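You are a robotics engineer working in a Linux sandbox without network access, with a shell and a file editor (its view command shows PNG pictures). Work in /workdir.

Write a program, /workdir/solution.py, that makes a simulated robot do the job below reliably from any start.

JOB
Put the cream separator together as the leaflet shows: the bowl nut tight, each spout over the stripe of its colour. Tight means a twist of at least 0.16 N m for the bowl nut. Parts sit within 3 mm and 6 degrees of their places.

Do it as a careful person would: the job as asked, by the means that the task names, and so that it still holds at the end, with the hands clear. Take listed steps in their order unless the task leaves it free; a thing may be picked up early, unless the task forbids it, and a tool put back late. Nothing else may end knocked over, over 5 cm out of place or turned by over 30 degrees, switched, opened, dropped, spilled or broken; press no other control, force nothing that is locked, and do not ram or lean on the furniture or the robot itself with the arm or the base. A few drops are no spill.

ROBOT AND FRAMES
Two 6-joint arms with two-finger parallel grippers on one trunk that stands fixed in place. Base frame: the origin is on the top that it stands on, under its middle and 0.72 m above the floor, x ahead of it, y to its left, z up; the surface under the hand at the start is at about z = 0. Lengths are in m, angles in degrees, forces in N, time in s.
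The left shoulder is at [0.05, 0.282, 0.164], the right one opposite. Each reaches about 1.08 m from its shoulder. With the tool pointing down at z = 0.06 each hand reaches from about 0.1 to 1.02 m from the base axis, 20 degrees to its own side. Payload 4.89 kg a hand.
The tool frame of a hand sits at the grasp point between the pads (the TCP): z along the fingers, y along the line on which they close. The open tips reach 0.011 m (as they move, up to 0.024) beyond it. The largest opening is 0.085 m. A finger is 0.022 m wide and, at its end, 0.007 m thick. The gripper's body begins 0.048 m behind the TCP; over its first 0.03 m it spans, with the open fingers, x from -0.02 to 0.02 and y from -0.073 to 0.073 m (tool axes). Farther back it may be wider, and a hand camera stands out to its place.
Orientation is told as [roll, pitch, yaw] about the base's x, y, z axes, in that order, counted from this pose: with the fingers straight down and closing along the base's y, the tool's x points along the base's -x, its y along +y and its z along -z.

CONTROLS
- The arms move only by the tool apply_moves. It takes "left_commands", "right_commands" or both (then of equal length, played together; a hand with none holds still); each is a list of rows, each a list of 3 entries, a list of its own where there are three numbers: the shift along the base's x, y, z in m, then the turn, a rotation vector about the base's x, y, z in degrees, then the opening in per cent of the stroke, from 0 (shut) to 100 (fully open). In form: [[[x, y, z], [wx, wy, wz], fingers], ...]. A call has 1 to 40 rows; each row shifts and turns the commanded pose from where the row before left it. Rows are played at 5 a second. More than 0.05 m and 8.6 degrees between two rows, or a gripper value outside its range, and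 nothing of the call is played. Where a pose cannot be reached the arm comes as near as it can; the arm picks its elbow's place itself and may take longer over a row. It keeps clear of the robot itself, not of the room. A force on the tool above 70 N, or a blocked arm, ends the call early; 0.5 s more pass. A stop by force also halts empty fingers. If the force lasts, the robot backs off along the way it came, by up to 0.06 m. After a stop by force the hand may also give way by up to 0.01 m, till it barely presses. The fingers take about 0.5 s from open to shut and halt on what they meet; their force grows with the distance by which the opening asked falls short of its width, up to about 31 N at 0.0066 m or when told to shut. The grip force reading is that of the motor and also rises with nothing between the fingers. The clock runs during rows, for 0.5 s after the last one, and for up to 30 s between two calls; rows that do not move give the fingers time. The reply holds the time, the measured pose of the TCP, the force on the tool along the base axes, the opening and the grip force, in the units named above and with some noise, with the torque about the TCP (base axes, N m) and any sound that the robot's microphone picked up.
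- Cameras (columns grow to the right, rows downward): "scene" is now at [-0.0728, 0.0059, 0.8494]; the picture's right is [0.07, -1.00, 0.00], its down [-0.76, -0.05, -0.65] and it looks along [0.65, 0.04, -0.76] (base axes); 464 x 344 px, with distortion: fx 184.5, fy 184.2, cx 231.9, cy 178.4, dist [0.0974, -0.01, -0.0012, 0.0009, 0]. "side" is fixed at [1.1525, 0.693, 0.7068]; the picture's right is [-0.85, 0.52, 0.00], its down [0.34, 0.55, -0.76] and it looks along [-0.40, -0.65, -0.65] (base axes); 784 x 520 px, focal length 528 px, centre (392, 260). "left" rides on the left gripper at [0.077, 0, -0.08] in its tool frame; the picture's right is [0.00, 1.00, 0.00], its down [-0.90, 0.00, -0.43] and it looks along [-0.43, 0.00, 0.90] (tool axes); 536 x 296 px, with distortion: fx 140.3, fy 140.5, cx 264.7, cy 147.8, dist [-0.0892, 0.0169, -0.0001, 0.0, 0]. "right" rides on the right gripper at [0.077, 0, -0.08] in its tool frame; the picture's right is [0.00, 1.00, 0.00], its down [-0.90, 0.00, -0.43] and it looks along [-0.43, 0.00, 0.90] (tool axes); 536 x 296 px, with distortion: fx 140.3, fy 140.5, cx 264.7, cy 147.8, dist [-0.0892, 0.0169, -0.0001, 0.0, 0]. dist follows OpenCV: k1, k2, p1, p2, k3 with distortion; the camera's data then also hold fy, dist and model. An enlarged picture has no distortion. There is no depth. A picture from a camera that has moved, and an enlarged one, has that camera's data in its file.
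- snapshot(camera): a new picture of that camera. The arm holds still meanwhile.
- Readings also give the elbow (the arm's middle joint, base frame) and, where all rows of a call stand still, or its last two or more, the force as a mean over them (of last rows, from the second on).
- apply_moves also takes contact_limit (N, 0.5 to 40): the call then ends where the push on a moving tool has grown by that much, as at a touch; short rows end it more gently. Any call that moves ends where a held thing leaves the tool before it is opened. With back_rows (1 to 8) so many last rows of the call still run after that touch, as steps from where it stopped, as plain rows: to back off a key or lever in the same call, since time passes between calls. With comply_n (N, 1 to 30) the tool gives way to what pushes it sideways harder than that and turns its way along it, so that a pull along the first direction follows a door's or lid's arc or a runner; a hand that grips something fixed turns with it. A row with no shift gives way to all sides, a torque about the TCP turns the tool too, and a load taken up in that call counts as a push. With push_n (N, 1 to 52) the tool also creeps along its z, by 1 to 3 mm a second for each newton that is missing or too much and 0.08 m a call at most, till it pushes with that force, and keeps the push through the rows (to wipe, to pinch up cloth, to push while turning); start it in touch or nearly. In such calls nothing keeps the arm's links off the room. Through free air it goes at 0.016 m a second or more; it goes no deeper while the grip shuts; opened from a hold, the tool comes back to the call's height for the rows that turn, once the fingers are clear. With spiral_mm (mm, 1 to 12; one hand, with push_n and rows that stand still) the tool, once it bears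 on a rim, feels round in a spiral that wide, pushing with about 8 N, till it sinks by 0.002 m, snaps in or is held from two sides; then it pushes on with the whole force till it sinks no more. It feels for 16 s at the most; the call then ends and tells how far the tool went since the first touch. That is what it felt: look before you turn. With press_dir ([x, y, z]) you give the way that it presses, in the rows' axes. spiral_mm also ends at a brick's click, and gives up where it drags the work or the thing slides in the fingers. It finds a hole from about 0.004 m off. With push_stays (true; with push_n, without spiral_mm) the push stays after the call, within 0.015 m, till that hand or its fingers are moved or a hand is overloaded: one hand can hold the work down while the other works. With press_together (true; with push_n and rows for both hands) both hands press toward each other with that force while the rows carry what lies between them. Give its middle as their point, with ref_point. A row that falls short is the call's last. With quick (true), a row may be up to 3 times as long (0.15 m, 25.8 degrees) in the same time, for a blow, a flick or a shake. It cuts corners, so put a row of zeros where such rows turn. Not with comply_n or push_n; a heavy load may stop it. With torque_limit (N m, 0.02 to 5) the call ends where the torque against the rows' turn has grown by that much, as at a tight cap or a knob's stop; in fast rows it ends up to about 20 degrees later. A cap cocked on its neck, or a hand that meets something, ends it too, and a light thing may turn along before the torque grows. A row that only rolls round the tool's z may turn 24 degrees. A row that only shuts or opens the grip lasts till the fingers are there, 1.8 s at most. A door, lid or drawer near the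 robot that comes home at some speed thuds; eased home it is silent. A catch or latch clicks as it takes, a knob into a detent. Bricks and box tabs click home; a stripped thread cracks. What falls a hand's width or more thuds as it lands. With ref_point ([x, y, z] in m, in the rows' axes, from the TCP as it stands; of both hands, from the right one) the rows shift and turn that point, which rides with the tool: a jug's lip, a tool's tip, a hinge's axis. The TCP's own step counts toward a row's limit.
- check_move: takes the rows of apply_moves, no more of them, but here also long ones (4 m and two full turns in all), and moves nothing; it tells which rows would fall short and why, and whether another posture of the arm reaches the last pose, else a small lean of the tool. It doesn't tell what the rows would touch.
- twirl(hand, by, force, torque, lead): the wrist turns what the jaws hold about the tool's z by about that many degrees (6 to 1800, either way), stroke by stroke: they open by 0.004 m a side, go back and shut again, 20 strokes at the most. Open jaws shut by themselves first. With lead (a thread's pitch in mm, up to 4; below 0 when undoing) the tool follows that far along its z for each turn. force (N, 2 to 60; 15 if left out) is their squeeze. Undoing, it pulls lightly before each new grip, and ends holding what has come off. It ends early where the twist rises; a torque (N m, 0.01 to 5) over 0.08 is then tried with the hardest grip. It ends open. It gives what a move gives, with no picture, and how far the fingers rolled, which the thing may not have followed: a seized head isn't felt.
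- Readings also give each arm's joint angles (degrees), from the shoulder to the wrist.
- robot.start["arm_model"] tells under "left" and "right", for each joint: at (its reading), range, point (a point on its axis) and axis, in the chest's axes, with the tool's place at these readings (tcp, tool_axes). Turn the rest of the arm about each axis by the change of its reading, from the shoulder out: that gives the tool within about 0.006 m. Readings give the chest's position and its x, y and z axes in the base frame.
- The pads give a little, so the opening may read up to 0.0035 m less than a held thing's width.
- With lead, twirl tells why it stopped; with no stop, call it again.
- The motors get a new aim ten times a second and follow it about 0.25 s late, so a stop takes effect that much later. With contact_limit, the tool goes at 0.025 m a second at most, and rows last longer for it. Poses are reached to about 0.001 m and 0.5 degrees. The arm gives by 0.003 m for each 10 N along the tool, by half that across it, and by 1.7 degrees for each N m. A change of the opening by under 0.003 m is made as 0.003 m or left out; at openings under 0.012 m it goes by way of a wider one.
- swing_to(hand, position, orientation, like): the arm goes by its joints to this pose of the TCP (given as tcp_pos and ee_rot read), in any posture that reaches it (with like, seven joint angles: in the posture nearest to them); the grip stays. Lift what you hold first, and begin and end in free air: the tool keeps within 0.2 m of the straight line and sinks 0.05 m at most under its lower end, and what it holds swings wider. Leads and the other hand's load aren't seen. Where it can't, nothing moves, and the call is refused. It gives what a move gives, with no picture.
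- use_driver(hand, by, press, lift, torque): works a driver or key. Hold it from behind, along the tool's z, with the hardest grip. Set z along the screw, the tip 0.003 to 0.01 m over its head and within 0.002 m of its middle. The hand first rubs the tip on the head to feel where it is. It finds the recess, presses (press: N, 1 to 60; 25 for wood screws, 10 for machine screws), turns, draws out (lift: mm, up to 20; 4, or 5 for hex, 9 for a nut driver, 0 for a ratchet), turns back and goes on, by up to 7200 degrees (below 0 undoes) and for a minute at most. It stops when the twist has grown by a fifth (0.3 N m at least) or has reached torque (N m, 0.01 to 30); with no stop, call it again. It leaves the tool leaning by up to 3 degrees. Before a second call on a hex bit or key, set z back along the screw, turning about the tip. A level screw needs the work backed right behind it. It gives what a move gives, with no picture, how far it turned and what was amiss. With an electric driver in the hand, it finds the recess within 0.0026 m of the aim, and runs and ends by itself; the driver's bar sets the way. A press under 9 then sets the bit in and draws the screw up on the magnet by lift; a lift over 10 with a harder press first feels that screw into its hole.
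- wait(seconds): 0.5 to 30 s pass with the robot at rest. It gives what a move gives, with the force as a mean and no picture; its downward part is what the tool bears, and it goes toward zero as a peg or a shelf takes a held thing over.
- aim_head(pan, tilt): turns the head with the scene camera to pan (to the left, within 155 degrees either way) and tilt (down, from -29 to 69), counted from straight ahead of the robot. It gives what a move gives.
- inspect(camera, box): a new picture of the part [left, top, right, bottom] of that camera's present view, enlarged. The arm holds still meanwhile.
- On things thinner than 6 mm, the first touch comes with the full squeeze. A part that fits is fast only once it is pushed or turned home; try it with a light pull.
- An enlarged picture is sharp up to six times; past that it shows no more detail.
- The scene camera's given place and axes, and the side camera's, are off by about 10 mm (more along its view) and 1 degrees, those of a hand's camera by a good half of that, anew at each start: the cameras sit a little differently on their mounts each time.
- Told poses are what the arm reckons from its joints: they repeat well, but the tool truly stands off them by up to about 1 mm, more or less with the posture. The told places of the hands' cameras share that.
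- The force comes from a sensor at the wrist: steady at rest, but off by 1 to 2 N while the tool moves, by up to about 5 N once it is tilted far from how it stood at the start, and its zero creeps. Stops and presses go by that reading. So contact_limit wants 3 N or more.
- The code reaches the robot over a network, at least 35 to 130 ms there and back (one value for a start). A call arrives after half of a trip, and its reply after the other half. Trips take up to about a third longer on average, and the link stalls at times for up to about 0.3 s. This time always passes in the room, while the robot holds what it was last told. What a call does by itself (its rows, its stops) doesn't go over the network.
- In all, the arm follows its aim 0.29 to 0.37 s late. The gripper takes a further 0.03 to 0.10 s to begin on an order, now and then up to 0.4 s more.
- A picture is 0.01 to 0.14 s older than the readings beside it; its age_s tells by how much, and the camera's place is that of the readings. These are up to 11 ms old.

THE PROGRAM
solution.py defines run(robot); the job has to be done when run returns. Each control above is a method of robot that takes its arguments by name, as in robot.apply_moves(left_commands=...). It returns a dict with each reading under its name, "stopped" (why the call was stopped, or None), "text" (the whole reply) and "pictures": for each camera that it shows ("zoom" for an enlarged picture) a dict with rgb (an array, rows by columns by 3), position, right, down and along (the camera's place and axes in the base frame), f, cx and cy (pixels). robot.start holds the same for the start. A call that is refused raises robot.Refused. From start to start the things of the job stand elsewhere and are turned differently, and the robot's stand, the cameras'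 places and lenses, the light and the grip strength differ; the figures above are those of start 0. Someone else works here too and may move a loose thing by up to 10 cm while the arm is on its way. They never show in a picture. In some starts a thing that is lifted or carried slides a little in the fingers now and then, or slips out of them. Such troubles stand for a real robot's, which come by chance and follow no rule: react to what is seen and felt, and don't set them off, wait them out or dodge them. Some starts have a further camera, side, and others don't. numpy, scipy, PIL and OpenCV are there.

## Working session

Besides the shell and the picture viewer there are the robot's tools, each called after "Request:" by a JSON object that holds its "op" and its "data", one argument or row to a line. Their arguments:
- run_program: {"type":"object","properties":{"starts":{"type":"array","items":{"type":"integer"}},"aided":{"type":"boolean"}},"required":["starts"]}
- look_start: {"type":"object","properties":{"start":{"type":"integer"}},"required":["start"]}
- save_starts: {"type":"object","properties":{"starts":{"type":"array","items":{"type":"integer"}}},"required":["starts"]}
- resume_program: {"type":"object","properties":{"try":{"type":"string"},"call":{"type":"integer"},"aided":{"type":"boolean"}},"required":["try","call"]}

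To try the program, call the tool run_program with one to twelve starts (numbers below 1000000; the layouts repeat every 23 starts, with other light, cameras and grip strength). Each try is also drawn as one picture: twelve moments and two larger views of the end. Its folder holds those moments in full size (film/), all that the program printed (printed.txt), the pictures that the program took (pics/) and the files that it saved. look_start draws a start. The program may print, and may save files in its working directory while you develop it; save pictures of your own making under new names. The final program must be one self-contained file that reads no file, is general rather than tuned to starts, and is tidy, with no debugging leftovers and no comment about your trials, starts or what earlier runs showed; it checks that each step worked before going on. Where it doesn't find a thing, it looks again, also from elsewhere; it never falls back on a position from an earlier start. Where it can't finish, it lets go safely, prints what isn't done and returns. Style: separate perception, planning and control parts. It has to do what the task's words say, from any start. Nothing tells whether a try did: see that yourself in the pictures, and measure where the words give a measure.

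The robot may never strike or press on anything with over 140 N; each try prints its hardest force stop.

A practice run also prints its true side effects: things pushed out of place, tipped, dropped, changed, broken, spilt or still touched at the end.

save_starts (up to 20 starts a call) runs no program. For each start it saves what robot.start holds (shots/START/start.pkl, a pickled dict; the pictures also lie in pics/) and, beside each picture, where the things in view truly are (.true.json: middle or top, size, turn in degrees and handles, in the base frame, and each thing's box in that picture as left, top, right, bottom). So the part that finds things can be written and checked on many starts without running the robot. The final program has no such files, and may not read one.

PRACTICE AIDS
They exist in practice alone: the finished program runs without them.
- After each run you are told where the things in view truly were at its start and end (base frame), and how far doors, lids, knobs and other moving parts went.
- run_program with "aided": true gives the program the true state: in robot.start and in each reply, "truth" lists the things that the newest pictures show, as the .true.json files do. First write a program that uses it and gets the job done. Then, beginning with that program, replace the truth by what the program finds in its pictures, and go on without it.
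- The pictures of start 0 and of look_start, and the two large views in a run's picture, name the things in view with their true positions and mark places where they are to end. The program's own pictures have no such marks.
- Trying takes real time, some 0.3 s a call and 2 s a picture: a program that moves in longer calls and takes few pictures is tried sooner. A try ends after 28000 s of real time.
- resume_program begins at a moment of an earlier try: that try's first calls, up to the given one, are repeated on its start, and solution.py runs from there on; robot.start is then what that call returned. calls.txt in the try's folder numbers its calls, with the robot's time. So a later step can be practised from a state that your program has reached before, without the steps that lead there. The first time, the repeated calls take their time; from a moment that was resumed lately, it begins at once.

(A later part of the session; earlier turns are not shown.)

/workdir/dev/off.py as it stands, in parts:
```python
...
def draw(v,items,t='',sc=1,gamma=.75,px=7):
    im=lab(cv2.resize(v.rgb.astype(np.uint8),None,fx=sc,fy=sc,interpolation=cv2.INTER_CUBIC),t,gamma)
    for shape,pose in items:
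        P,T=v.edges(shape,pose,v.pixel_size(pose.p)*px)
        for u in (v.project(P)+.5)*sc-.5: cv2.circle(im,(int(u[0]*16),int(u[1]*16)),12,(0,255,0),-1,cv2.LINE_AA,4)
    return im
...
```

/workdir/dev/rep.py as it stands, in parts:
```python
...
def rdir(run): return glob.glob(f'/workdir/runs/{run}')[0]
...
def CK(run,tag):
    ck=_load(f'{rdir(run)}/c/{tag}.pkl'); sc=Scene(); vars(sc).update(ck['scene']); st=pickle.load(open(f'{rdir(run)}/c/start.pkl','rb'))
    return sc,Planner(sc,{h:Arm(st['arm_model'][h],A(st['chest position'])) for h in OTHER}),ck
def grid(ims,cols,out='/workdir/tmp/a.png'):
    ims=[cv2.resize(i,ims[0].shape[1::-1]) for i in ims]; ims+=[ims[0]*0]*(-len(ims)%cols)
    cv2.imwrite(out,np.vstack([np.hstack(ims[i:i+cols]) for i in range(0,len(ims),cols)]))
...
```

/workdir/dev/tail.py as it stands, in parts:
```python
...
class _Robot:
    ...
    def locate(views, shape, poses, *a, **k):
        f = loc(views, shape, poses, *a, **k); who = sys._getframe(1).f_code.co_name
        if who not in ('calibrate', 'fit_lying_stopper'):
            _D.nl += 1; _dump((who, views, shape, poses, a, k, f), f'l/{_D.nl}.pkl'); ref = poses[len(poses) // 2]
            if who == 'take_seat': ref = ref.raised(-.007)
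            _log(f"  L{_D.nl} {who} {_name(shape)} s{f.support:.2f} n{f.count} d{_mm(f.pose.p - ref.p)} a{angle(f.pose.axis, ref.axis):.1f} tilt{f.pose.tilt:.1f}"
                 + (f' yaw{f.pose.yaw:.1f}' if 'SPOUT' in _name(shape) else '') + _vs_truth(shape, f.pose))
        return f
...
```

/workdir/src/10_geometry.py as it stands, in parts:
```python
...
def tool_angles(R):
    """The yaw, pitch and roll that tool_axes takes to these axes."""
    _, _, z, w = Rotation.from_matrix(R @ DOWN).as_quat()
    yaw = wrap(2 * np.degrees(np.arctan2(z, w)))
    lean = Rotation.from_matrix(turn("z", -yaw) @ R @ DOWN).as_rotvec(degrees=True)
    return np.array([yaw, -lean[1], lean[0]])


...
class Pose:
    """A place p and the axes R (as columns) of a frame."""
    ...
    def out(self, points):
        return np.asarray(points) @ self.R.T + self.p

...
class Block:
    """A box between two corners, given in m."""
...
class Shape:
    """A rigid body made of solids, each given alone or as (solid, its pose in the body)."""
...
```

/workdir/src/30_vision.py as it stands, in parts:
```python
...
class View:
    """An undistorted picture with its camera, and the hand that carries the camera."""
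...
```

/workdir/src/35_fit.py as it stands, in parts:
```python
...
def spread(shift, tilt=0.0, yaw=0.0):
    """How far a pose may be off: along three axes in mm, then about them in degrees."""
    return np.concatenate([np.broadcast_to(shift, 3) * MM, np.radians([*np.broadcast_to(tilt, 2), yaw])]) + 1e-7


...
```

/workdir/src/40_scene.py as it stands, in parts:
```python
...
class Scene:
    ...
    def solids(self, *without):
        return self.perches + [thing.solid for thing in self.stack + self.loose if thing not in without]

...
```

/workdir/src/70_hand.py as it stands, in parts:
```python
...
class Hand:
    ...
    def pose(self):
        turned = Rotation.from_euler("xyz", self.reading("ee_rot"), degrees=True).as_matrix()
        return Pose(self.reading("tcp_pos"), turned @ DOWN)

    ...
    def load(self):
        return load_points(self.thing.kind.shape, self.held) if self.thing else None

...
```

```bash
cd /workdir; cat src/80_fitter* src/90_job*; cat dev/tail.py
```

```text
# --------------------------------------------------------------------------- control: fitting the parts

NUDGES = [np.zeros(3)] + [level(degrees) * far for far, first in ((0.0012, 0), (0.0024, 30))
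                          for degrees in np.array([0, 180, 120, 300, 240, 60]) + first]
OVER_MOUTH = 0.006
SNUG, TIGHT, WELL_TIGHT = 0.07, 0.2, 0.31


class Fitter:
    """Picks parts up, sets them in their places and tightens the nut."""

    def __init__(self, crew, scout, scene):
        self.crew, self.scout, self.scene, self.planner = crew, scout, scene, crew.planner
        self.snug = False

    def bring(self, side, goal, opening):
        if not self.crew.bring(side, goal, opening):
            raise Trouble(f"the {side} hand has no free way")
        return self.crew.hands[side]

    @staticmethod
    def lower(hand, tool):
        """Brings a hand over a pose and down to it; returns whether it touched something."""
        over = Pose((*tool.p[:2], max(tool.p[2], hand.pose.p[2])), tool.R)
        return hand.feel(over, tool) if hand.pose.apart(over) > 0.001 else hand.feel(tool)

    def grasp(self, hand, tool, grip):
        """Lowers the open hand to a pose and shuts it on what should be there."""
        if hand.pose.apart(tool) > 0.0008 and self.lower(hand, tool) and hand.pose.p[2] > tool.p[2] + 0.002:
            raise Trouble("the fingers met something on their way")
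        hand.fingers(grip.squeeze)
        if not hand.grips(grip):
            width = hand.width
            hand.fingers(grip.opening)
            raise Trouble(f"the fingers shut to {width / MM:.0f} mm, not to {grip.width / MM:.0f} mm")

    def pick(self, thing, way):
        hand, planned = self.bring(way.side, way.pick.hover, way.grip.opening), thing.pose
        self.scout.check(hand, thing)
        self.scout.check_round(hand, thing)
        if planned.apart(thing.pose) > 0.004 and not self.planner.stop(way.side, thing, way.grip, thing.pose, way.hold):
            raise Trouble("it stands otherwise than it seemed to")
        hover, tool = hand.pose.p[2], thing.pose * way.hold
        over = tool.raised(max(0.02, thing.points[:, 2].max() - tool.out(way.point)[2] + way.grip.depth + 0.008))
        if hover > over.p[2] + 0.02:
            if self.lower(hand, over):
                raise Trouble("the hand met something on its way")
            self.scout.check(hand, thing)
        try:
            self.grasp(hand, thing.pose * way.hold, way.grip)
        except Trouble:
            thing.misses.append(hand.pose)
            raise
        hand.thing, hand.held, hand.way = thing, way.hold.inverse(), way
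        hand.rise(hover - hand.pose.p[2])
        return hand

    def goal(self, way):
        return Pose(self.scene.seat(way.step).p, way.goal.R) if way.step else way.goal

    def sight_stack(self, hand, step, views=()):
        mouth = self.scene.seat(step).raised(step.mouth - step.seat).p
        views = [*views, *hand.pictures(drum(mouth - UP * 0.03, 0.03 if step.onto is foot else 0.05, 0.03))]
        self.scene.sight_stack(views, mouth, [thing.solid for thing in self.scene.loose])

    def sight_load(self, hand):
        """Sets right by a picture how the thing sits in the fingers, and returns that picture."""
        views = hand.pictures(hand.thing.points)
        found = find_held(views, hand.thing, hand.pose, hand.way.point, self.scene.solids(hand.thing))
        if found.support > SEEN and found.count > ENOUGH_EDGE:
            hand.held, hand.thing.pose = hand.pose.inverse() * found.pose, found.pose
        return views

    def aim(self, hand, way):
        """The tool's pose that has the held thing at its goal, and how far over that it has to let go."""
        goal, R = self.goal(way), way.place.tool.R
        axis = (R @ hand.held.R)[:, 2]
        share = max(0.0, 1 - way.grip.slack / max(angle(axis, goal.axis), 0.001))
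        R = between(axis, axis + share * (goal.axis - axis)) @ R
        if hand.thing.kind.has_tube:
            R = turn("z", wrap(goal.yaw - Pose(R=R @ hand.held.R).yaw)) @ R
        tool = Pose(goal.p - R @ hand.held.p, R)
        room = self.planner.room(hand.side, hand.thing)
        for drop in np.arange(way.place.drop, 1.5 * way.grip.drop + 1e-6, 0.002):
            if room.clearance(tool.raised(drop), way.grip.opening, None, CLOSE, -0.004) > -0.002:
                return tool, drop
        raise Trouble("it has slid too far in the fingers")

    def line_up(self, hand, way, height):
        """Brings the held thing to a height over its goal, till the pictures show it there."""
        for look in range(5):
            views = self.sight_load(hand)
            if look and way.step and not way.step.blind:
                self.sight_stack(hand, way.step, views)
            tool, drop = self.aim(hand, way)
            tool = tool.raised(max(height, drop + 0.002))
            if look and hand.pose.apart(tool) < 0.0025:
                return
            if self.lower(hand, tool):
                hand.rise(0.01)
        raise Trouble("it cannot be lined up with its place")

    def place(self, hand, way):
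        """Carries the held thing to its goal, lets it down there and lets go."""
        if not self.crew.travel(hand, way.place.hover):
            raise Trouble("there is no free way to carry it")
        hover = hand.pose.p[2]
        height = OVER_MOUTH + (way.step.mouth - way.step.seat if way.step else 0.015)
        for nudge in NUDGES:
            self.line_up(hand, way, height)
            tool, drop = self.aim(hand, way)
            touched = self.lower(hand, tool.shifted(nudge).raised(drop or -0.004))
            if not touched or hand.pose.p[2] < tool.p[2] + drop + 0.003:
                break
            hand.rise(tool.p[2] + height - hand.pose.p[2] + 0.001)
        else:
            raise Trouble("it does not go into its place")
        if way.step and way.step.screw:
            hand.roll(-way.step.screw, THREAD_LEAD, torque_limit=SNUG)
        thing, hand.thing = hand.thing, None
        hand.fingers(way.grip.opening)
        thing.pose = squared(thing.kind, self.goal(way))
        hand.rise(max(0.02, hover - hand.pose.p[2]))

    def verify(self, hand, thing, step):
        """Makes sure by pictures that a thing sits on its seat, and counts it to the stack."""
        seat = self.scene.seat(step)
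        points = seat.out(thing.kind.shape.skin)
        points = np.vstack([points, points + UP * 0.01])
        views = hand.pictures(points)
        for turned in (90, -90, None):
            if self.scene.take_seat(views, thing, step):
                return
            if turned:
                thing.pose = seat
                views += self.scout.views_of(points, seat.out(thing.kind.shape.middle), 0.22, turned)
        raise Trouble("it does not sit right")

    def move(self, thing, way):
        if way.step and way.step.blind:
            self.sight_stack(self.bring(way.side, way.place.tool.raised(0.04), way.grip.opening), way.step)
        hand = self.pick(thing, way)
        self.place(hand, way)
        if way.step:
            self.verify(hand, thing, way.step)

    def let_go(self):
        """Frees both hands; what one of them carries is set down on the board."""
        for hand in self.crew.hands.values():
            if hand.thing:
                way = self.planner.refuge(hand.thing, hand.way)
                if not way:
                    raise Trouble("there is no place to set it down")
                self.place(hand, way)
            elif hand.opening < hand.width - 0.002:
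                hand.fingers(min(STROKE, hand.width + 0.015))

    @staticmethod
    def wind_back(hand, end):
        """Lets go of the nut and rolls back to the end of the wrist's range."""
        hand.fingers(nut.grips[0].width + 0.009)
        hand.roll(end - hand.arm.posture(hand.pose)[1], step=23)

    @staticmethod
    def draw_tight(hand, rest):
        """Turns a snug nut on by small steps, till it is well tight or the fingers slide on it. Returns the
        torque that two readings bear out."""
        twists = [0.0, 0.0]
        while len(twists) < 26 and twists[-2] < WELL_TIGHT and sum(twist > TIGHT for twist in twists) < 5:
            hand.roll(-10, THREAD_LEAD)
            twists = sorted([*twists, hand.twist - rest])
        return twists[-2]

    def screw(self, hand, place):
        """Turns the nut down stroke by stroke, and on till it is tight. Returns the torque that it reached."""
        end = hand.arm.roll_range - 10
        for _ in range(16):
            self.wind_back(hand, end)
            rest = hand.twist
            self.grasp(hand, Pose(place, hand.pose.R), nut.grips[0])
            twist = self.draw_tight(hand, (rest + hand.twist) / 2) if self.snug else 0.0
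            if twist > TIGHT:
                return twist
            self.snug = twist > SNUG or hand.roll(-end - hand.arm.posture(hand.pose)[1], THREAD_LEAD, torque_limit=SNUG)
            place = (*place[:2], hand.pose.p[2])
        raise Trouble("the nut turns without getting tight")

    def tighten(self):
        """One hand holds the bowl by its hood while the other turns the nut tight."""
        hood_thing, nut_thing = self.scene.stack[-2:]
        plan = self.planner.tightening(nut_thing, hood_thing)
        if not plan:
            raise Trouble("there is no room to hold the bowl")
        side, hold, turning = plan
        holder = self.bring(side, hold.hover, STROKE)
        self.grasp(holder, hold.tool, HOOD_HOLD)
        turner = self.crew.hands[OTHER[side]]
        if not self.crew.travel(turner, turning.hover, nut.grips[0].opening):
            raise Trouble("there is no free way to the nut")
        twist = self.screw(turner, turning.tool.p)
        nut_thing.pose = nut_thing.pose.raised(turner.pose.p[2] - turning.tool.p[2])
        turner.fingers(nut.grips[0].opening)
        turner.rise(0.04)
        self.crew.park(turner.side)
        holder.fingers(STROKE)
        holder.go(hold.hover, step=0.02)
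        if twist < TIGHT:
            raise Trouble(f"the nut reached only {twist:.2f} N m")
# --------------------------------------------------------------------------- the job

ATTEMPTS = 7


class Job:
    """Works through the leaflet's steps, and tries anew whatever goes wrong."""

    def __init__(self, robot):
        self.scene = Scene()
        self.crew = Crew(robot, self.scene)
        self.scout = Scout(self.crew, self.scene)
        self.fitter = Fitter(self.crew, self.scout, self.scene)
        self.tight = False

    def insist(self, task, action):
        """Repeats an action till it says that the task is done."""
        for _ in range(ATTEMPTS):
            try:
                self.fitter.let_go()
                if action():
                    return
            except Trouble as trouble:
                print(f"{task}: {trouble}")
        raise Trouble(f"{task} failed again and again")

    def fetch_ahead(self, step):
        """Moves a later part to a better place, if the growing stack is about to put it out of reach."""
        planner = self.crew.planner
        for later in STEPS[STEPS.index(step) + 1:] if self.tight else ():
            thing = self.scene.part(later)
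            if thing and not thing.lost and not planner.fitting(thing, later):
                way = planner.relay(thing, later)
                if way:
                    self.fitter.move(thing, way)

    def fit(self, step):
        """Fits a step's part, or else moves it to where it can be taken up for that."""
        self.fetch_ahead(step)
        thing, planner = self.scout.part(step), self.crew.planner
        way = planner.fitting(thing, step) or planner.relay(thing, step)
        if not way:
            thing.lost = True
            raise Trouble("no hand can take it from where it is")
        self.fitter.move(thing, way)
        return way.step

    def tighten(self):
        self.fitter.tighten()
        self.tight = True
        return True

    def assemble(self):
        if not self.scene.stack:
            self.scout.take_stock()
        while len(self.scene.stack) <= len(STEPS):
            step = STEPS[len(self.scene.stack) - 1]
            if self.scene.stack[-1].kind is nut and not self.tight:
                self.insist("tightening the nut", self.tighten)
            else:
                self.insist(f"fitting the {step.kind.name}", lambda: self.fit(step))

    def withdraw(self):
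        try:
            self.fitter.let_go()
            for side in OTHER:
                self.crew.park(side)
        except Trouble as trouble:
            print(f"withdrawing the hands: {trouble}")

    def report(self):
        undone = [f"the {step.kind.name} is not fitted" for step in STEPS[max(len(self.scene.stack) - 1, 0):]]
        undone += ["the nut is not tight"] * (not self.tight)
        print(f"Not done: {'; '.join(dict.fromkeys(undone))}." if undone else "The separator is together.")


def run(robot):
    job = Job(robot)
    try:
        job.assemble()
    except Trouble as trouble:
        print(f"Giving up: {trouble}")
    job.withdraw()
    job.report()


# ======== DEV TAIL (not part of the final program)
import sys, types, pickle, time, io, traceback
_mod = types.ModuleType('sol'); sys.modules['sol'] = _mod
for _k, _v in list(globals().items()):
    if isinstance(_v, type) and _v.__module__ == __name__: _v.__module__ = 'sol'; setattr(_mod, _k, _v)
_G = globals()
_NAMED = {id(v): k for k, v in _G.items() if isinstance(v, (Kind, Shape))}
_NAMED.update({id(s): ('step', i) for i, s in enumerate(STEPS)})
class _P(pickle.Pickler):
    def persistent_id(s, o):
        if isinstance(o, View): return ('view', o.n, o.told.inverse() * o.camera)
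        return _NAMED.get(id(o))
class _U(pickle.Unpickler):
    views = {}
    def persistent_load(s, k):
        if isinstance(k, str): return _G[k]
        if k[0] == 'step': return STEPS[k[1]]
        pic, tool, w = pickle.load(open(f'{s.dir}/v/{k[1]}.pkl', 'rb')); v = View(pic, k[2], tool, w); v.n = k[1]; return v
def _dump(o, path): _P(open(path, 'wb')).dump(o)
def _load(path):
    u = _U(open(path, 'rb')); u.dir = path.rsplit('/', 2)[0]; return u.load()
class _D: calls = 0; t = 0.0; truth = {}; nv = 0; nl = 0; log = None; job = None
def _log(*a):
    if _D.log: print(f'{_D.calls:4d} {_D.t:6.1f}', *a, file=_D.log, flush=True)
def _mm(v): return '(' + ','.join(f'{x * 1000:.1f}' for x in v) + ')'
def _name(shape): return _NAMED.get(id(shape), 'STACK')
_TRUE = dict(FOOT='bowl foot', RING='rubber ring', DISTRIBUTOR='brass distributor', DISC='cone disc', TOP_CONE='green top cone', HOOD='bowl hood', NUT='bowl nut',
             CHAMBER='float chamber', FLOAT='tin float', TANK='milk tank', STOPPER='tap stopper', MILK_SPOUT='blue milk spout', CREAM_SPOUT='yellow cream spout')
def _vs_truth(shape, pose):
    mid = pose.out(shape.middle); ts = [t for t in _D.truth if t['name'] == _TRUE.get(_name(shape))]
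    if not ts: return ''
    t = min(ts, key=lambda t: np.linalg.norm(mid - t['centre']))
    return f" | true{_mm(np.array(t['centre']) - mid)} tilt {t['tilt']}" + (f" yaw {t['yaw']}" if 'SPOUT' in _name(shape) else '')
class _Robot:
    def __init__(s, robot, start): s.r = robot; s.start = start; s.Refused = robot.Refused
    def __getattr__(s, name):
        def f(**k):
            r = getattr(s.r, name)(**k); _D.calls += 1; _D.t = r.get('time', _D.t)
            if r.get('truth') and name == 'inspect': _D.truth = r['truth']
            odd = [l[:160] for l in r['text'].split('\n') if not l.startswith(('left_', 'right_', 'time', 'chest', 'head', 'left joints', 'right joints', 'stops so', 'hardest'))]
            if name == 'apply_moves':
                side = [x for x in k if x.endswith('commands')][0].split('_')[0]; rows = k[side + '_commands']
                R = Rotation.from_euler('xyz', r[side + '_ee_rot'], degrees=True).as_matrix() @ DOWN
                _log(f"    {side[0]} {len(rows)}{'c' * ('contact_limit' in k)}{'t' * ('torque_limit' in k)} {_mm(r[side + '_tcp_pos'])} {np.round(tool_angles(R), 1)} w{r[side + '_gripper_width'] * 1000:.1f} F{r[side + '_contact_force']} Mz{r[side + '_moment'][2]}",
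                     'STOP' if r['stopped'] else '', *[l for l in odd if 'asked' not in l])
                if 'leant' in r['text']: print('LEANT', _D.calls, [l for l in odd if 'leant' in l])
            return r
        return f
def _patch():
    import os
    os.makedirs('v', exist_ok=True); os.makedirs('l', exist_ok=True); os.makedirs('c', exist_ok=True); _D.log = open('dev.txt', 'w')
    init = View.__init__
    def vinit(s, picture, mount=None, tool=None, width=0.085):
        init(s, picture, mount, tool, width); _D.nv += 1; s.n = _D.nv
        if tool is not None: pickle.dump((dict(picture), tool, width), open(f'v/{s.n}.pkl', 'wb'))
    View.__init__ = vinit
    loc = _G['locate']
    def locate(views, shape, poses, *a, **k):
        f = loc(views, shape, poses, *a, **k); who = sys._getframe(1).f_code.co_name
        if who not in ('calibrate', 'fit_lying_stopper'):
            _D.nl += 1; _dump((who, views, shape, poses, a, k, f), f'l/{_D.nl}.pkl'); ref = poses[len(poses) // 2]
            if who == 'take_seat': ref = ref.raised(-.007)
            _log(f"  L{_D.nl} {who} {_name(shape)} s{f.support:.2f} n{f.count} d{_mm(f.pose.p - ref.p)} a{angle(f.pose.axis, ref.axis):.1f} tilt{f.pose.tilt:.1f}"
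                 + (f' yaw{f.pose.yaw:.1f}' if 'SPOUT' in _name(shape) else '') + _vs_truth(shape, f.pose))
        return f
    _G['locate'] = locate
    def wrap_(cls, name, show):
        old = getattr(cls, name)
        def new(s, *a, **k):
            t = time.process_time(); r = old(s, *a, **k); txt = show(s, r, *a)
            if txt: _log(name, txt, f'[{time.process_time() - t:.1f}s]')
            return r
        setattr(cls, name, new)
    def way(s, w, thing, *a):
        return f"{thing.kind.name} " + (f"{w.side} {np.round(tool_angles(w.pick.tool.R))}>{np.round(tool_angles(w.place.tool.R))} from {_mm(w.start.p)} drop {w.place.drop:.3f} c{w.pick.cost:.1f},{w.place.cost:.1f}" if w else 'NONE')
    for n in ('fitting', 'relay', 'refuge'): wrap_(Planner, n, way)
    _dt = Fitter.draw_tight; Fitter.draw_tight = staticmethod(lambda h, rest: (lambda r: (_log('twist', f'{r:.3f}'), r)[1])(_dt(h, rest)))
    wrap_(Scout, 'calibrate', lambda s, r, h: f"{h.side} {len(r)} views {_mm(h.mount.p)} base {_mm(s.scene.stack[0].pose.p)}")
    wrap_(Scene, 'confirm', lambda s, r, v, th, *a: r is not True and f'{th.kind.name} {r}')
    def search(s, r, v, th, region):
        _D.nl += 1; _dump(('search', v, s, th, region), f'l/{_D.nl}.pkl'); return f'L{_D.nl} {th.kind.name} {r} {_mm(th.pose.p)} tilt {th.pose.tilt:.0f}' + _vs_truth(th.kind.shape, th.pose)
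    wrap_(Scene, 'search', search)
    wrap_(Scout, 'take_stock', lambda s, r: f"stripes {list(s.scene.stripes.values())} missing {[k.name for k in (*ON_BOARD, stopper) if s.scene.lacks(k)]} furniture "
          + ' '.join(_mm(p.p - s.scene.stack[0].pose.p) for p in list(s.scene.furniture.values())[:2]) + ' stopper ' + ' '.join(_mm(t.middle) + f'{t.pose.tilt:.0f}' for t in s.scene.loose if t.kind is stopper))
    ins = Job.insist
    def insist(s, task, action):
        n = len(s.scene.stack) - 1; tag = f"{n}{'t' if task.startswith('tight') else ''}"
        _dump(dict(scene=vars(s.scene), tight=s.tight, calls=_D.calls, hands={k: (h.mount, h.opening, h.lens, h.told_camera) for k, h in s.crew.hands.items()}), f'c/{tag}.pkl')
        _log(f'==== {tag} {task}')
        if STOP_AT is not None and n >= STOP_AT: raise Trouble('dev stop')
        return ins(s, task, action)
    Job.insist = insist
    tinit = Trouble.__init__
    def trouble(s, text): tinit(s, text); _log('!!!!', text)
    Trouble.__init__ = trouble
def run(robot):
    _patch(); start = robot.start
    if RESUME:
        ck = _load(RESUME); start = {**pickle.load(open(RESUME.rsplit('/', 2)[0] + '/c/start.pkl', 'rb')), **{k: v for k, v in robot.start.items() if k != 'pictures'}}; _D.calls = ck['calls']
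    pickle.dump(dict(start), open('c/start.pkl', 'wb'))
    job = _D.job = Job(_Robot(robot, start))
    if RESUME:
        vars(job.scene).update(ck['scene']); job.tight = ck['tight']
        for k, h in job.crew.hands.items(): h.mount, h.opening, h.lens, h.told_camera = ck['hands'][k]
    try:
        if EXPERIMENT: exec(open(EXPERIMENT).read(), _G); experiment(job); return
        job.assemble()
    except Trouble as trouble: print(f"Giving up: {trouble}")
    except Exception: traceback.print_exc(file=sys.stdout)
    job.withdraw(); job.report(); print(f'dev: {_D.calls} calls, {_D.t:.0f} s, cpu {time.process_time():.0f}')
```

```bash
cd /workdir; cat dev/rep.py dev/sum.py dev/off.py tmp/t3.py tmp/t9.py; cat tmp/t6.py; ls runs; ls shots | head -40
```

```text
"offline replay helpers: L(run,n) loads a logged locate call; show(run,[n...]) draws them to tmp/a.png"
exec(open('/workdir/dev/off.py').read())
RESUME=STOP_AT=EXPERIMENT=None
exec(open('/workdir/dev/tail.py').read())
def rdir(run): return glob.glob(f'/workdir/runs/{run}')[0]
def L(run,n): return _load(f'{rdir(run)}/l/{n}.pkl')
def CK(run,tag):
    ck=_load(f'{rdir(run)}/c/{tag}.pkl'); sc=Scene(); vars(sc).update(ck['scene']); st=pickle.load(open(f'{rdir(run)}/c/start.pkl','rb'))
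    return sc,Planner(sc,{h:Arm(st['arm_model'][h],A(st['chest position'])) for h in OTHER}),ck
def grid(ims,cols,out='/workdir/tmp/a.png'):
    ims=[cv2.resize(i,ims[0].shape[1::-1]) for i in ims]; ims+=[ims[0]*0]*(-len(ims)%cols)
    cv2.imwrite(out,np.vstack([np.hstack(ims[i:i+cols]) for i in range(0,len(ims),cols)]))
def show(items,cols=3,sc=1,last=False):
    ims=[]
    for run,n in items:
        r=L(run,n)
        if r[0]=='search': ims+=[draw(v,[r[3].solid],f'{n} search',sc) for v in r[1][:3]]; continue
        who,views,shape,poses,a,k,f=r
        for v in (views[-1:] if last else views):
            im=lab(cv2.resize(v.rgb.astype(np.uint8),None,fx=sc,fy=sc,interpolation=cv2.INTER_CUBIC),f'{n} {who} {_name(shape)} {f.support:.2f}',.75)
            P,T=v.edges(shape,f.pose,v.pixel_size(f.pose.p)*9,a[2] if len(a)>2 else ())
            for u in (v.project(P)+.5)*sc-.5: cv2.circle(im,(int(u[0]*16),int(u[1]*16)),12,(0,255,0),-1,cv2.LINE_AA,4)
            ims.append(im)
    grid(ims,cols)
if __name__=='__main__' and sys.argv[0].endswith('rep.py'): show([(sys.argv[1],int(n)) for n in sys.argv[2:]])
def blame(room,tool,near=.03):
    links,roll,spare=room.arm.posture(tool); o=[]
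    for k,l in enumerate(links):
        c,r=link_balls([l])
        for sh,p in room.solids:
            d=(sh.distance(p.into(c))-r).min()
            if d<near: o.append(f'{k}:{_name(sh)}:{d*1000:.0f}')
    e=links[0][1]-links[0][0]
    return f'bearing {room.arm.bearing(tool):.1f} elev {np.degrees(np.arctan2(e[2],e@level(room.arm.bearing(tool)))):.1f} spare {spare:.3f}',o
"per-step digest of dev.txt: sum.py RUN [steps regex]"
import sys,re,glob
for d in sorted(glob.glob(f'/workdir/runs/{sys.argv[1]}')):
    print('##',d.split('/')[-1]); L=open(d+'/dev.txt').read().split('\n'); idx=[i for i,l in enumerate(L) if '====' in l]+[len(L)]
    for a,b in zip(idx,idx[1:]):
        S=[l for l in L[a:b] if l]; name=S[0].split('====')[1].replace('fitting the ','').strip()
        if len(sys.argv)>2 and not re.search(sys.argv[2],name): continue
        o=[f"{name[:14]:14s} {float(S[-1].split()[1])-float(S[0].split()[1]):3.0f}s"]
        f=[l for l in S if ' fitting ' in l and '====' not in l and 'NONE' not in l]
        if f: m=re.search(r'(left|right) \[(.*?)\]>\[(.*?)\].*drop (\S+)',f[-1]); o.append(f"{m[1][0]} {'/'.join(x.rstrip('.') for x in m[2].split()[:2])}>{m[3].split()[0].rstrip('.')}")
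        for l in S:
            m=re.search(r'L(\d+) (find_held|take_seat|sight_stack) \S+ s(\S+) n(\d+) d(\S+) a(\S+) tilt(\S+)( yaw\S+)?( \| true(\S+) tilt (\S+))?',l)
            if m:
                if m[2]=='sight_stack': o.append(f"S{m[3][1:]}{m[5]}")
                elif m[2]=='find_held': o.append(f"H{m[3][1:]}{m[5]}a{m[6]}")
                else: o.append(f"=L{m[1]} {m[3][1:]}{m[5]}t{m[7]}{m[8] or ''}"+(f" T{m[10]}t{m[11]}" if m[9] else ''))
            elif '!!!!' in l: o.append('!'+l.split('!!!!')[1][:25])
            elif 'leant' in l: o.append('LEANT')
            elif 'twist' in l: o.append(l.split()[3])
            elif re.search(r'\dc .*STOP',l): o.append('^')
            elif ' relay ' in l: o.append('RELAY')
        print(' '.join(o))
"offline access to the survey data"
exec(open('/workdir/dev/load.py').read())
sys.path.insert(0,'/workdir/dev'); from mont import mont,lab
import time
A=np.array; np.set_printoptions(precision=4,suppress=True,linewidth=200)
STARTS=[2,5,8,9,11,13,14,17,18]
def load(s,run='015'):
    d=pickle.load(open(f'/workdir/runs/{run}_start{s}/log.pkl','rb'))
    try: mm=pickle.load(open(f'/workdir/tmp/mm{s}.pkl','rb'))
    except Exception: mm=None
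    for e in d['log']: e['v']=View(e['pic'],mm and Pose(**mm[e['hand']]),Pose(*e['tcp']),e['w'])
    d['views']=lambda tag,hand=None:[e['v'] for e in d['log'] if e['tag']==tag and hand in(None,e['hand'])]
    return d
def draw(v,items,t='',sc=1,gamma=.75,px=7):
    im=lab(cv2.resize(v.rgb.astype(np.uint8),None,fx=sc,fy=sc,interpolation=cv2.INTER_CUBIC),t,gamma)
    for shape,pose in items:
        P,T=v.edges(shape,pose,v.pixel_size(pose.p)*px)
        for u in (v.project(P)+.5)*sc-.5: cv2.circle(im,(int(u[0]*16),int(u[1]*16)),12,(0,255,0),-1,cv2.LINE_AA,4)
    return im
def pm(m): return np.round(m.p*1000,1),np.round(Rotation.from_matrix(m.R).as_rotvec(degrees=True),2)
exec(open('/workdir/dev/off.py').read())
KN={k.name:k for k in (*ON_BOARD,stopper)}
def scene_of(s):
    d=pickle.load(open(f'tmp/scene{s}.pkl','rb')); sc=Scene(); sc.stack=[Thing(base,Pose(**d['base']))]
    sc.loose=[Thing(KN[n],Pose(**p)) for n,p in d['loose'] if n!='stopper']; sc.mark_board(); sc.loose.append(Thing(stopper,Pose(**dict(d['loose'])['stopper'])))
    for t in sc.loose:
        if t.kind is not stopper: t.pose.p[2]=t.kind.height
        if t.kind.perch: sc.perches.append((t.kind.perch,Pose((*t.pose.p[:2],BOARD))))
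    B=sc.stack[0].pose.p; B[2]=.01
    sc.furniture[LEAFLET_ROOM]=Pose(**d['leaf']); sc.furniture[DASHER_BLADES]=Pose(B*[1,1,0]+[-.515,-.17,0]); sc.stripes={milk_spout:270,cream_spout:90}
    return sc,Planner(sc,{h:Arm(d['model'][h],A(d['chest'])) for h in('left','right')})
def desc(p):
    a,b=tool_angles(p.pick.tool.R),tool_angles(p.place.tool.R); return f'{p.side[0]} y{a[0]:.0f}>{b[0]:.0f} p{a[1]:.0f}'+(f'>{b[1]:.0f}' if abs(a[1]-b[1])>2 else '')+f' c{p.pick.cost:.1f},{p.place.cost:.1f}'
if __name__=='__main__':
  for s in map(int,sys.argv[1:]):
    sc,pl=scene_of(s); out=[]; print('start',s,np.round(sc.stack[0].pose.p,3),'parks',[pl.room(h).roomy(PARKS[h],STROKE) for h in OTHER])
    for st in STEPS:
        t=time.time(); th=min((x for x in sc.loose if x.kind is st.kind),key=lambda x:gap(x.pose.p,sc.stack[0].pose.p)); txt=''
        p=pl.transfer(th,th.pose,sc.seat(st),st)
        if not p:
            r=pl.relay(th,st)
            if r: txt='RELAY '+desc(r)+' then '; th.pose=squared(th.kind,r.goal); p=pl.transfer(th,th.pose,sc.seat(st),st)
        out.append(f'{st.kind.name.split()[-1]} {txt}{desc(p) if p else "NONE"} {time.time()-t:.0f}s')
        sc.loose.remove(th); th.pose=sc.seat(st); sc.stack.append(th)
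        if st.screw:
            t=time.time(); b=pl.tightening(th,sc.stack[-2]); out.append(f'TIGHT {b and (b[0],np.round(tool_angles(b[1].tool.R)),np.round(b[1].hover.p-b[1].tool.p,2))} {time.time()-t:.0f}s'); th.pose=th.pose.raised(-NUT_RUN)
            t=time.time()
            for s2 in STEPS[len(sc.stack):]:
                x=sc.part(s2)
                if not pl.fitting(x,s2):
                    r=pl.relay(x,s2); out.append(f'EARLY {x.kind.name} {r and (desc(r),np.round(r.goal.p,2))}')
                    if r: x.pose=squared(x.kind,r.goal)
            out.append(f'ahead {time.time()-t:.0f}s')
    print('   ',' | '.join(out),flush=True)
exec(open('/workdir/tmp/t7.py').read())
def views_of(run):
    sc,pl,ck=CK(run,0); out=[]
    for n in range(3,19):
        pic,tool,w=pickle.load(open(f'{rdir(run)}/v/{n}.pkl','rb'))
        if abs(tool_angles(tool.R)[0])<3 and tool.p[2]>.29:
            side='left' if tool.p[1]>0 else 'right'; v=View(pic,ck['hands'][side][0],tool,w); v.n=n; out.append(v)
    return sc,pl,out
"Monte-Carlo of the steps after tightening with random stopper poses"
import sys; a=sys.argv[1:]
exec(open('/workdir/tmp/t4.py').read())
rng=np.random.default_rng(int(a[0]))
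for k in range(int(a[1])):
    s=int(rng.choice(STARTS)); sc,pl=scene_of(s); B=sc.stack[0].pose.p; th=get(sc,stopper)
    if k or a[0]!='1':
      while True:
        m=B*[1,1,0]+[rng.uniform(-.17,-.08),rng.uniform(-.04,.27),.019]; th.pose=lying(STOPPER,m,rng.uniform(0,360),84)
        if min(sh.distance(p.into(th.points)).min() for sh,p in sc.solids(th))>.012: break
    else: s=18; sc,pl=scene_of(s); B=sc.stack[0].pose.p; th=get(sc,stopper)
    o=[f'{s} {np.round((th.middle-B)[:2]*1000)} {heading(th.pose.axis):.0f}:']; upto(sc,milk_spout); t=time.time()
    for st in STEPS[14:]:
        for s2 in STEPS[STEPS.index(st)+1:]:
            x=sc.part(s2)
            if not pl.fitting(x,s2):
                r=pl.relay(x,s2); o.append(f'[{STEPS.index(st)} {x.kind.name} {r and desc(r)}]')
                if r: x.pose=squared(x.kind,r.goal)
        x=sc.part(st); p=pl.fitting(x,st)
        if not p:
            r=pl.relay(x,st); o.append(f'RELAY {x.kind.name} {r and desc(r)}')
            if r: x.pose=squared(x.kind,r.goal); p=pl.fitting(x,st)
        if not p: o.append(f'FAIL {x.kind.name}')
        sc.loose.remove(x); x.pose=sc.seat(st); sc.stack.append(x)
    print(*o,p and desc(p),f'{time.time()-t:.0f}s',flush=True)
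002_start0
003_start0
004_start0
005_start0
006_start0
007_start0
008_start0
009_start0
010_start0
011_start0
012_start0
013_start1
013_start12
013_start4
013_start7
014_start4
015_start11
015_start13
015_start14
015_start17
015_start18
015_start2
015_start5
015_start8
015_start9
016_start17
016_start4
017_start0
017_start2
018_start0
018_start2
018_start9
019_start0
019_start9
020_start24
020_start26
020_start27
020_start28
020_start30
020_start31
020_start33
020_start34
020_start36
020_start37
020_start40
020_start41
021_start41
022_start41
0
1
10
11
12
13
14
15
16
17
18
19
2
3
4
5
7
8
9
```

```bash
cd /workdir; cat dev/load.py; cat > tmp/u1.py <<'EOF'
exec(open('/workdir/dev/rep.py').read())
def views_of(run):
    sc,pl,ck=CK(run,0); out=[]
    for n in range(3,19):
        pic,tool,w=pickle.load(open(f'{rdir(run)}/v/{n}.pkl','rb'))
        if abs(tool_angles(tool.R)[0])<3 and tool.p[2]>.29:
            side='left' if tool.p[1]>0 else 'right'; v=View(pic,ck['hands'][side][0],tool,w); v.n=n; out.append(v)
    return sc,pl,out
R20=[f'020_start{s}' for s in (24,26,27,28,30,31,33,34,36,37,40,41)]
EOF
cat > tmp/u2.py <<'EOF'
exec(open('/workdir/tmp/u1.py').read())
SL=Shape(Block((-.193,-.437,0),(.193,.437,.01)),spacing=.1)
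for r in R20:
    sc,pl,vs=views_of(r); B=sc.stack[0].pose.p; t=time.time()
    f=locate(vs,SL,[Pose(B*[1,1,0]+[0.03,0,0])],(.05,.05,0),spread((10,10,0),0,1),sc.solids())
    print(r,len(vs),np.round((f.pose.p-B)*1000,1),round(f.pose.yaw,2),round(f.support,2),f.count,f'{time.time()-t:.1f}s')
EOF
python3 tmp/u2.py
```

```text
import glob,pickle,sys
for _f in sorted(glob.glob('/workdir/src/*.py')): exec(compile(open(_f).read(),_f,'exec'))
020_start24 12 [ 47.1   8.5 -10. ] -0.07 0.4 1963 1.4s
020_start26 12 [ 47.8   8.2 -10. ] 0.02 0.47 2217 1.9s
020_start27 12 [ 47.4   8.3 -10. ] 0.05 0.48 2281 1.4s
020_start28 12 [ 47.2   7.8 -10. ] 0.21 0.45 2165 1.5s
020_start30 12 [ 46.8   7.  -10. ] -0.11 0.45 2101 1.5s
020_start31 12 [ 46.7   7.8 -10. ] -0.06 0.51 2126 1.7s
020_start33 12 [ 47.7   8.3 -10. ] -0.11 0.51 2153 1.4s
020_start34 12 [ 20.4   7.9 -10. ] -0.05 0.39 1415 1.9s
020_start36 12 [ 47.3   7.4 -10. ] 0.13 0.43 2194 1.4s
020_start37 12 [ 47.    8.5 -10. ] -0.11 0.43 2177 1.6s
020_start40 12 [ 46.6   8.5 -10. ] 0.1 0.55 2414 1.6s
020_start41 12 [ 45.6   7.6 -10. ] -0.19 0.45 2222 1.5s
```

```bash
cd /workdir; cat > tmp/u2.py <<'EOF'
exec(open('/workdir/tmp/u1.py').read())
SL=Shape(Block((-.193,-.437,0),(.193,.437,.01)),spacing=.1)
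for r in R20:
    sc,pl,vs=views_of(r); B=sc.stack[0].pose.p; t=time.time()
    fs=[locate(vs,SL,[Pose(B*[1,1,0]+[x,0,0])],(.012,.03,0),spread((10,10,0),0,1),sc.solids()) for x in (0,.024,.048,.072)]
    print(r,*[f'{(f.pose.p-B)[0]*1000:.0f}:{f.support:.2f}/{f.count}' for f in fs],f'{time.time()-t:.1f}s')
sc,pl,vs=views_of('020_start34'); B=sc.stack[0].pose.p
grid([draw(v,[(SL,Pose(B*[1,1,0]+[.047,.008,0]))],str(v.n),1,px=14) for v in vs],4,'/workdir/tmp/a.png')
im=cv2.imread('/workdir/tmp/a.png'); cv2.imwrite('/workdir/tmp/a.png',cv2.resize(im,None,fx=.7,fy=.7,interpolation=cv2.INTER_AREA))
EOF
python3 tmp/u2.py
```

```text
020_start24 -8:0.17/2055 20:0.35/1898 47:0.40/1976 67:0.35/1968 2.6s
020_start26 9:0.23/1357 21:0.34/1433 48:0.47/2222 69:0.32/2399 3.3s
020_start27 3:0.29/1507 21:0.45/1557 47:0.48/2287 68:0.39/2465 2.8s
020_start28 5:0.21/1350 21:0.35/1395 47:0.44/2158 69:0.34/2245 3.1s
020_start30 6:0.18/1354 22:0.32/1356 47:0.46/2105 67:0.28/2298 3.1s
020_start31 -3:0.17/1459 20:0.32/1420 47:0.51/2111 68:0.34/2002 3.9s
020_start33 -6:0.22/1456 21:0.45/1614 48:0.51/2162 68:0.40/2306 3.5s
020_start34 11:0.20/1333 21:0.39/1412 47:0.43/2173 68:0.36/2225 3.3s
020_start36 7:0.16/1346 21:0.39/1611 47:0.43/2206 67:0.29/2327 3.7s
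020_start37 3:0.20/1327 21:0.37/1522 47:0.44/2216 67:0.30/2401 4.3s
020_start40 7:0.29/1681 22:0.45/1964 47:0.54/2403 67:0.38/2343 3.8s
020_start41 12:0.22/2191 20:0.39/2209 47:0.44/2250 67:0.40/2256 2.5s
```

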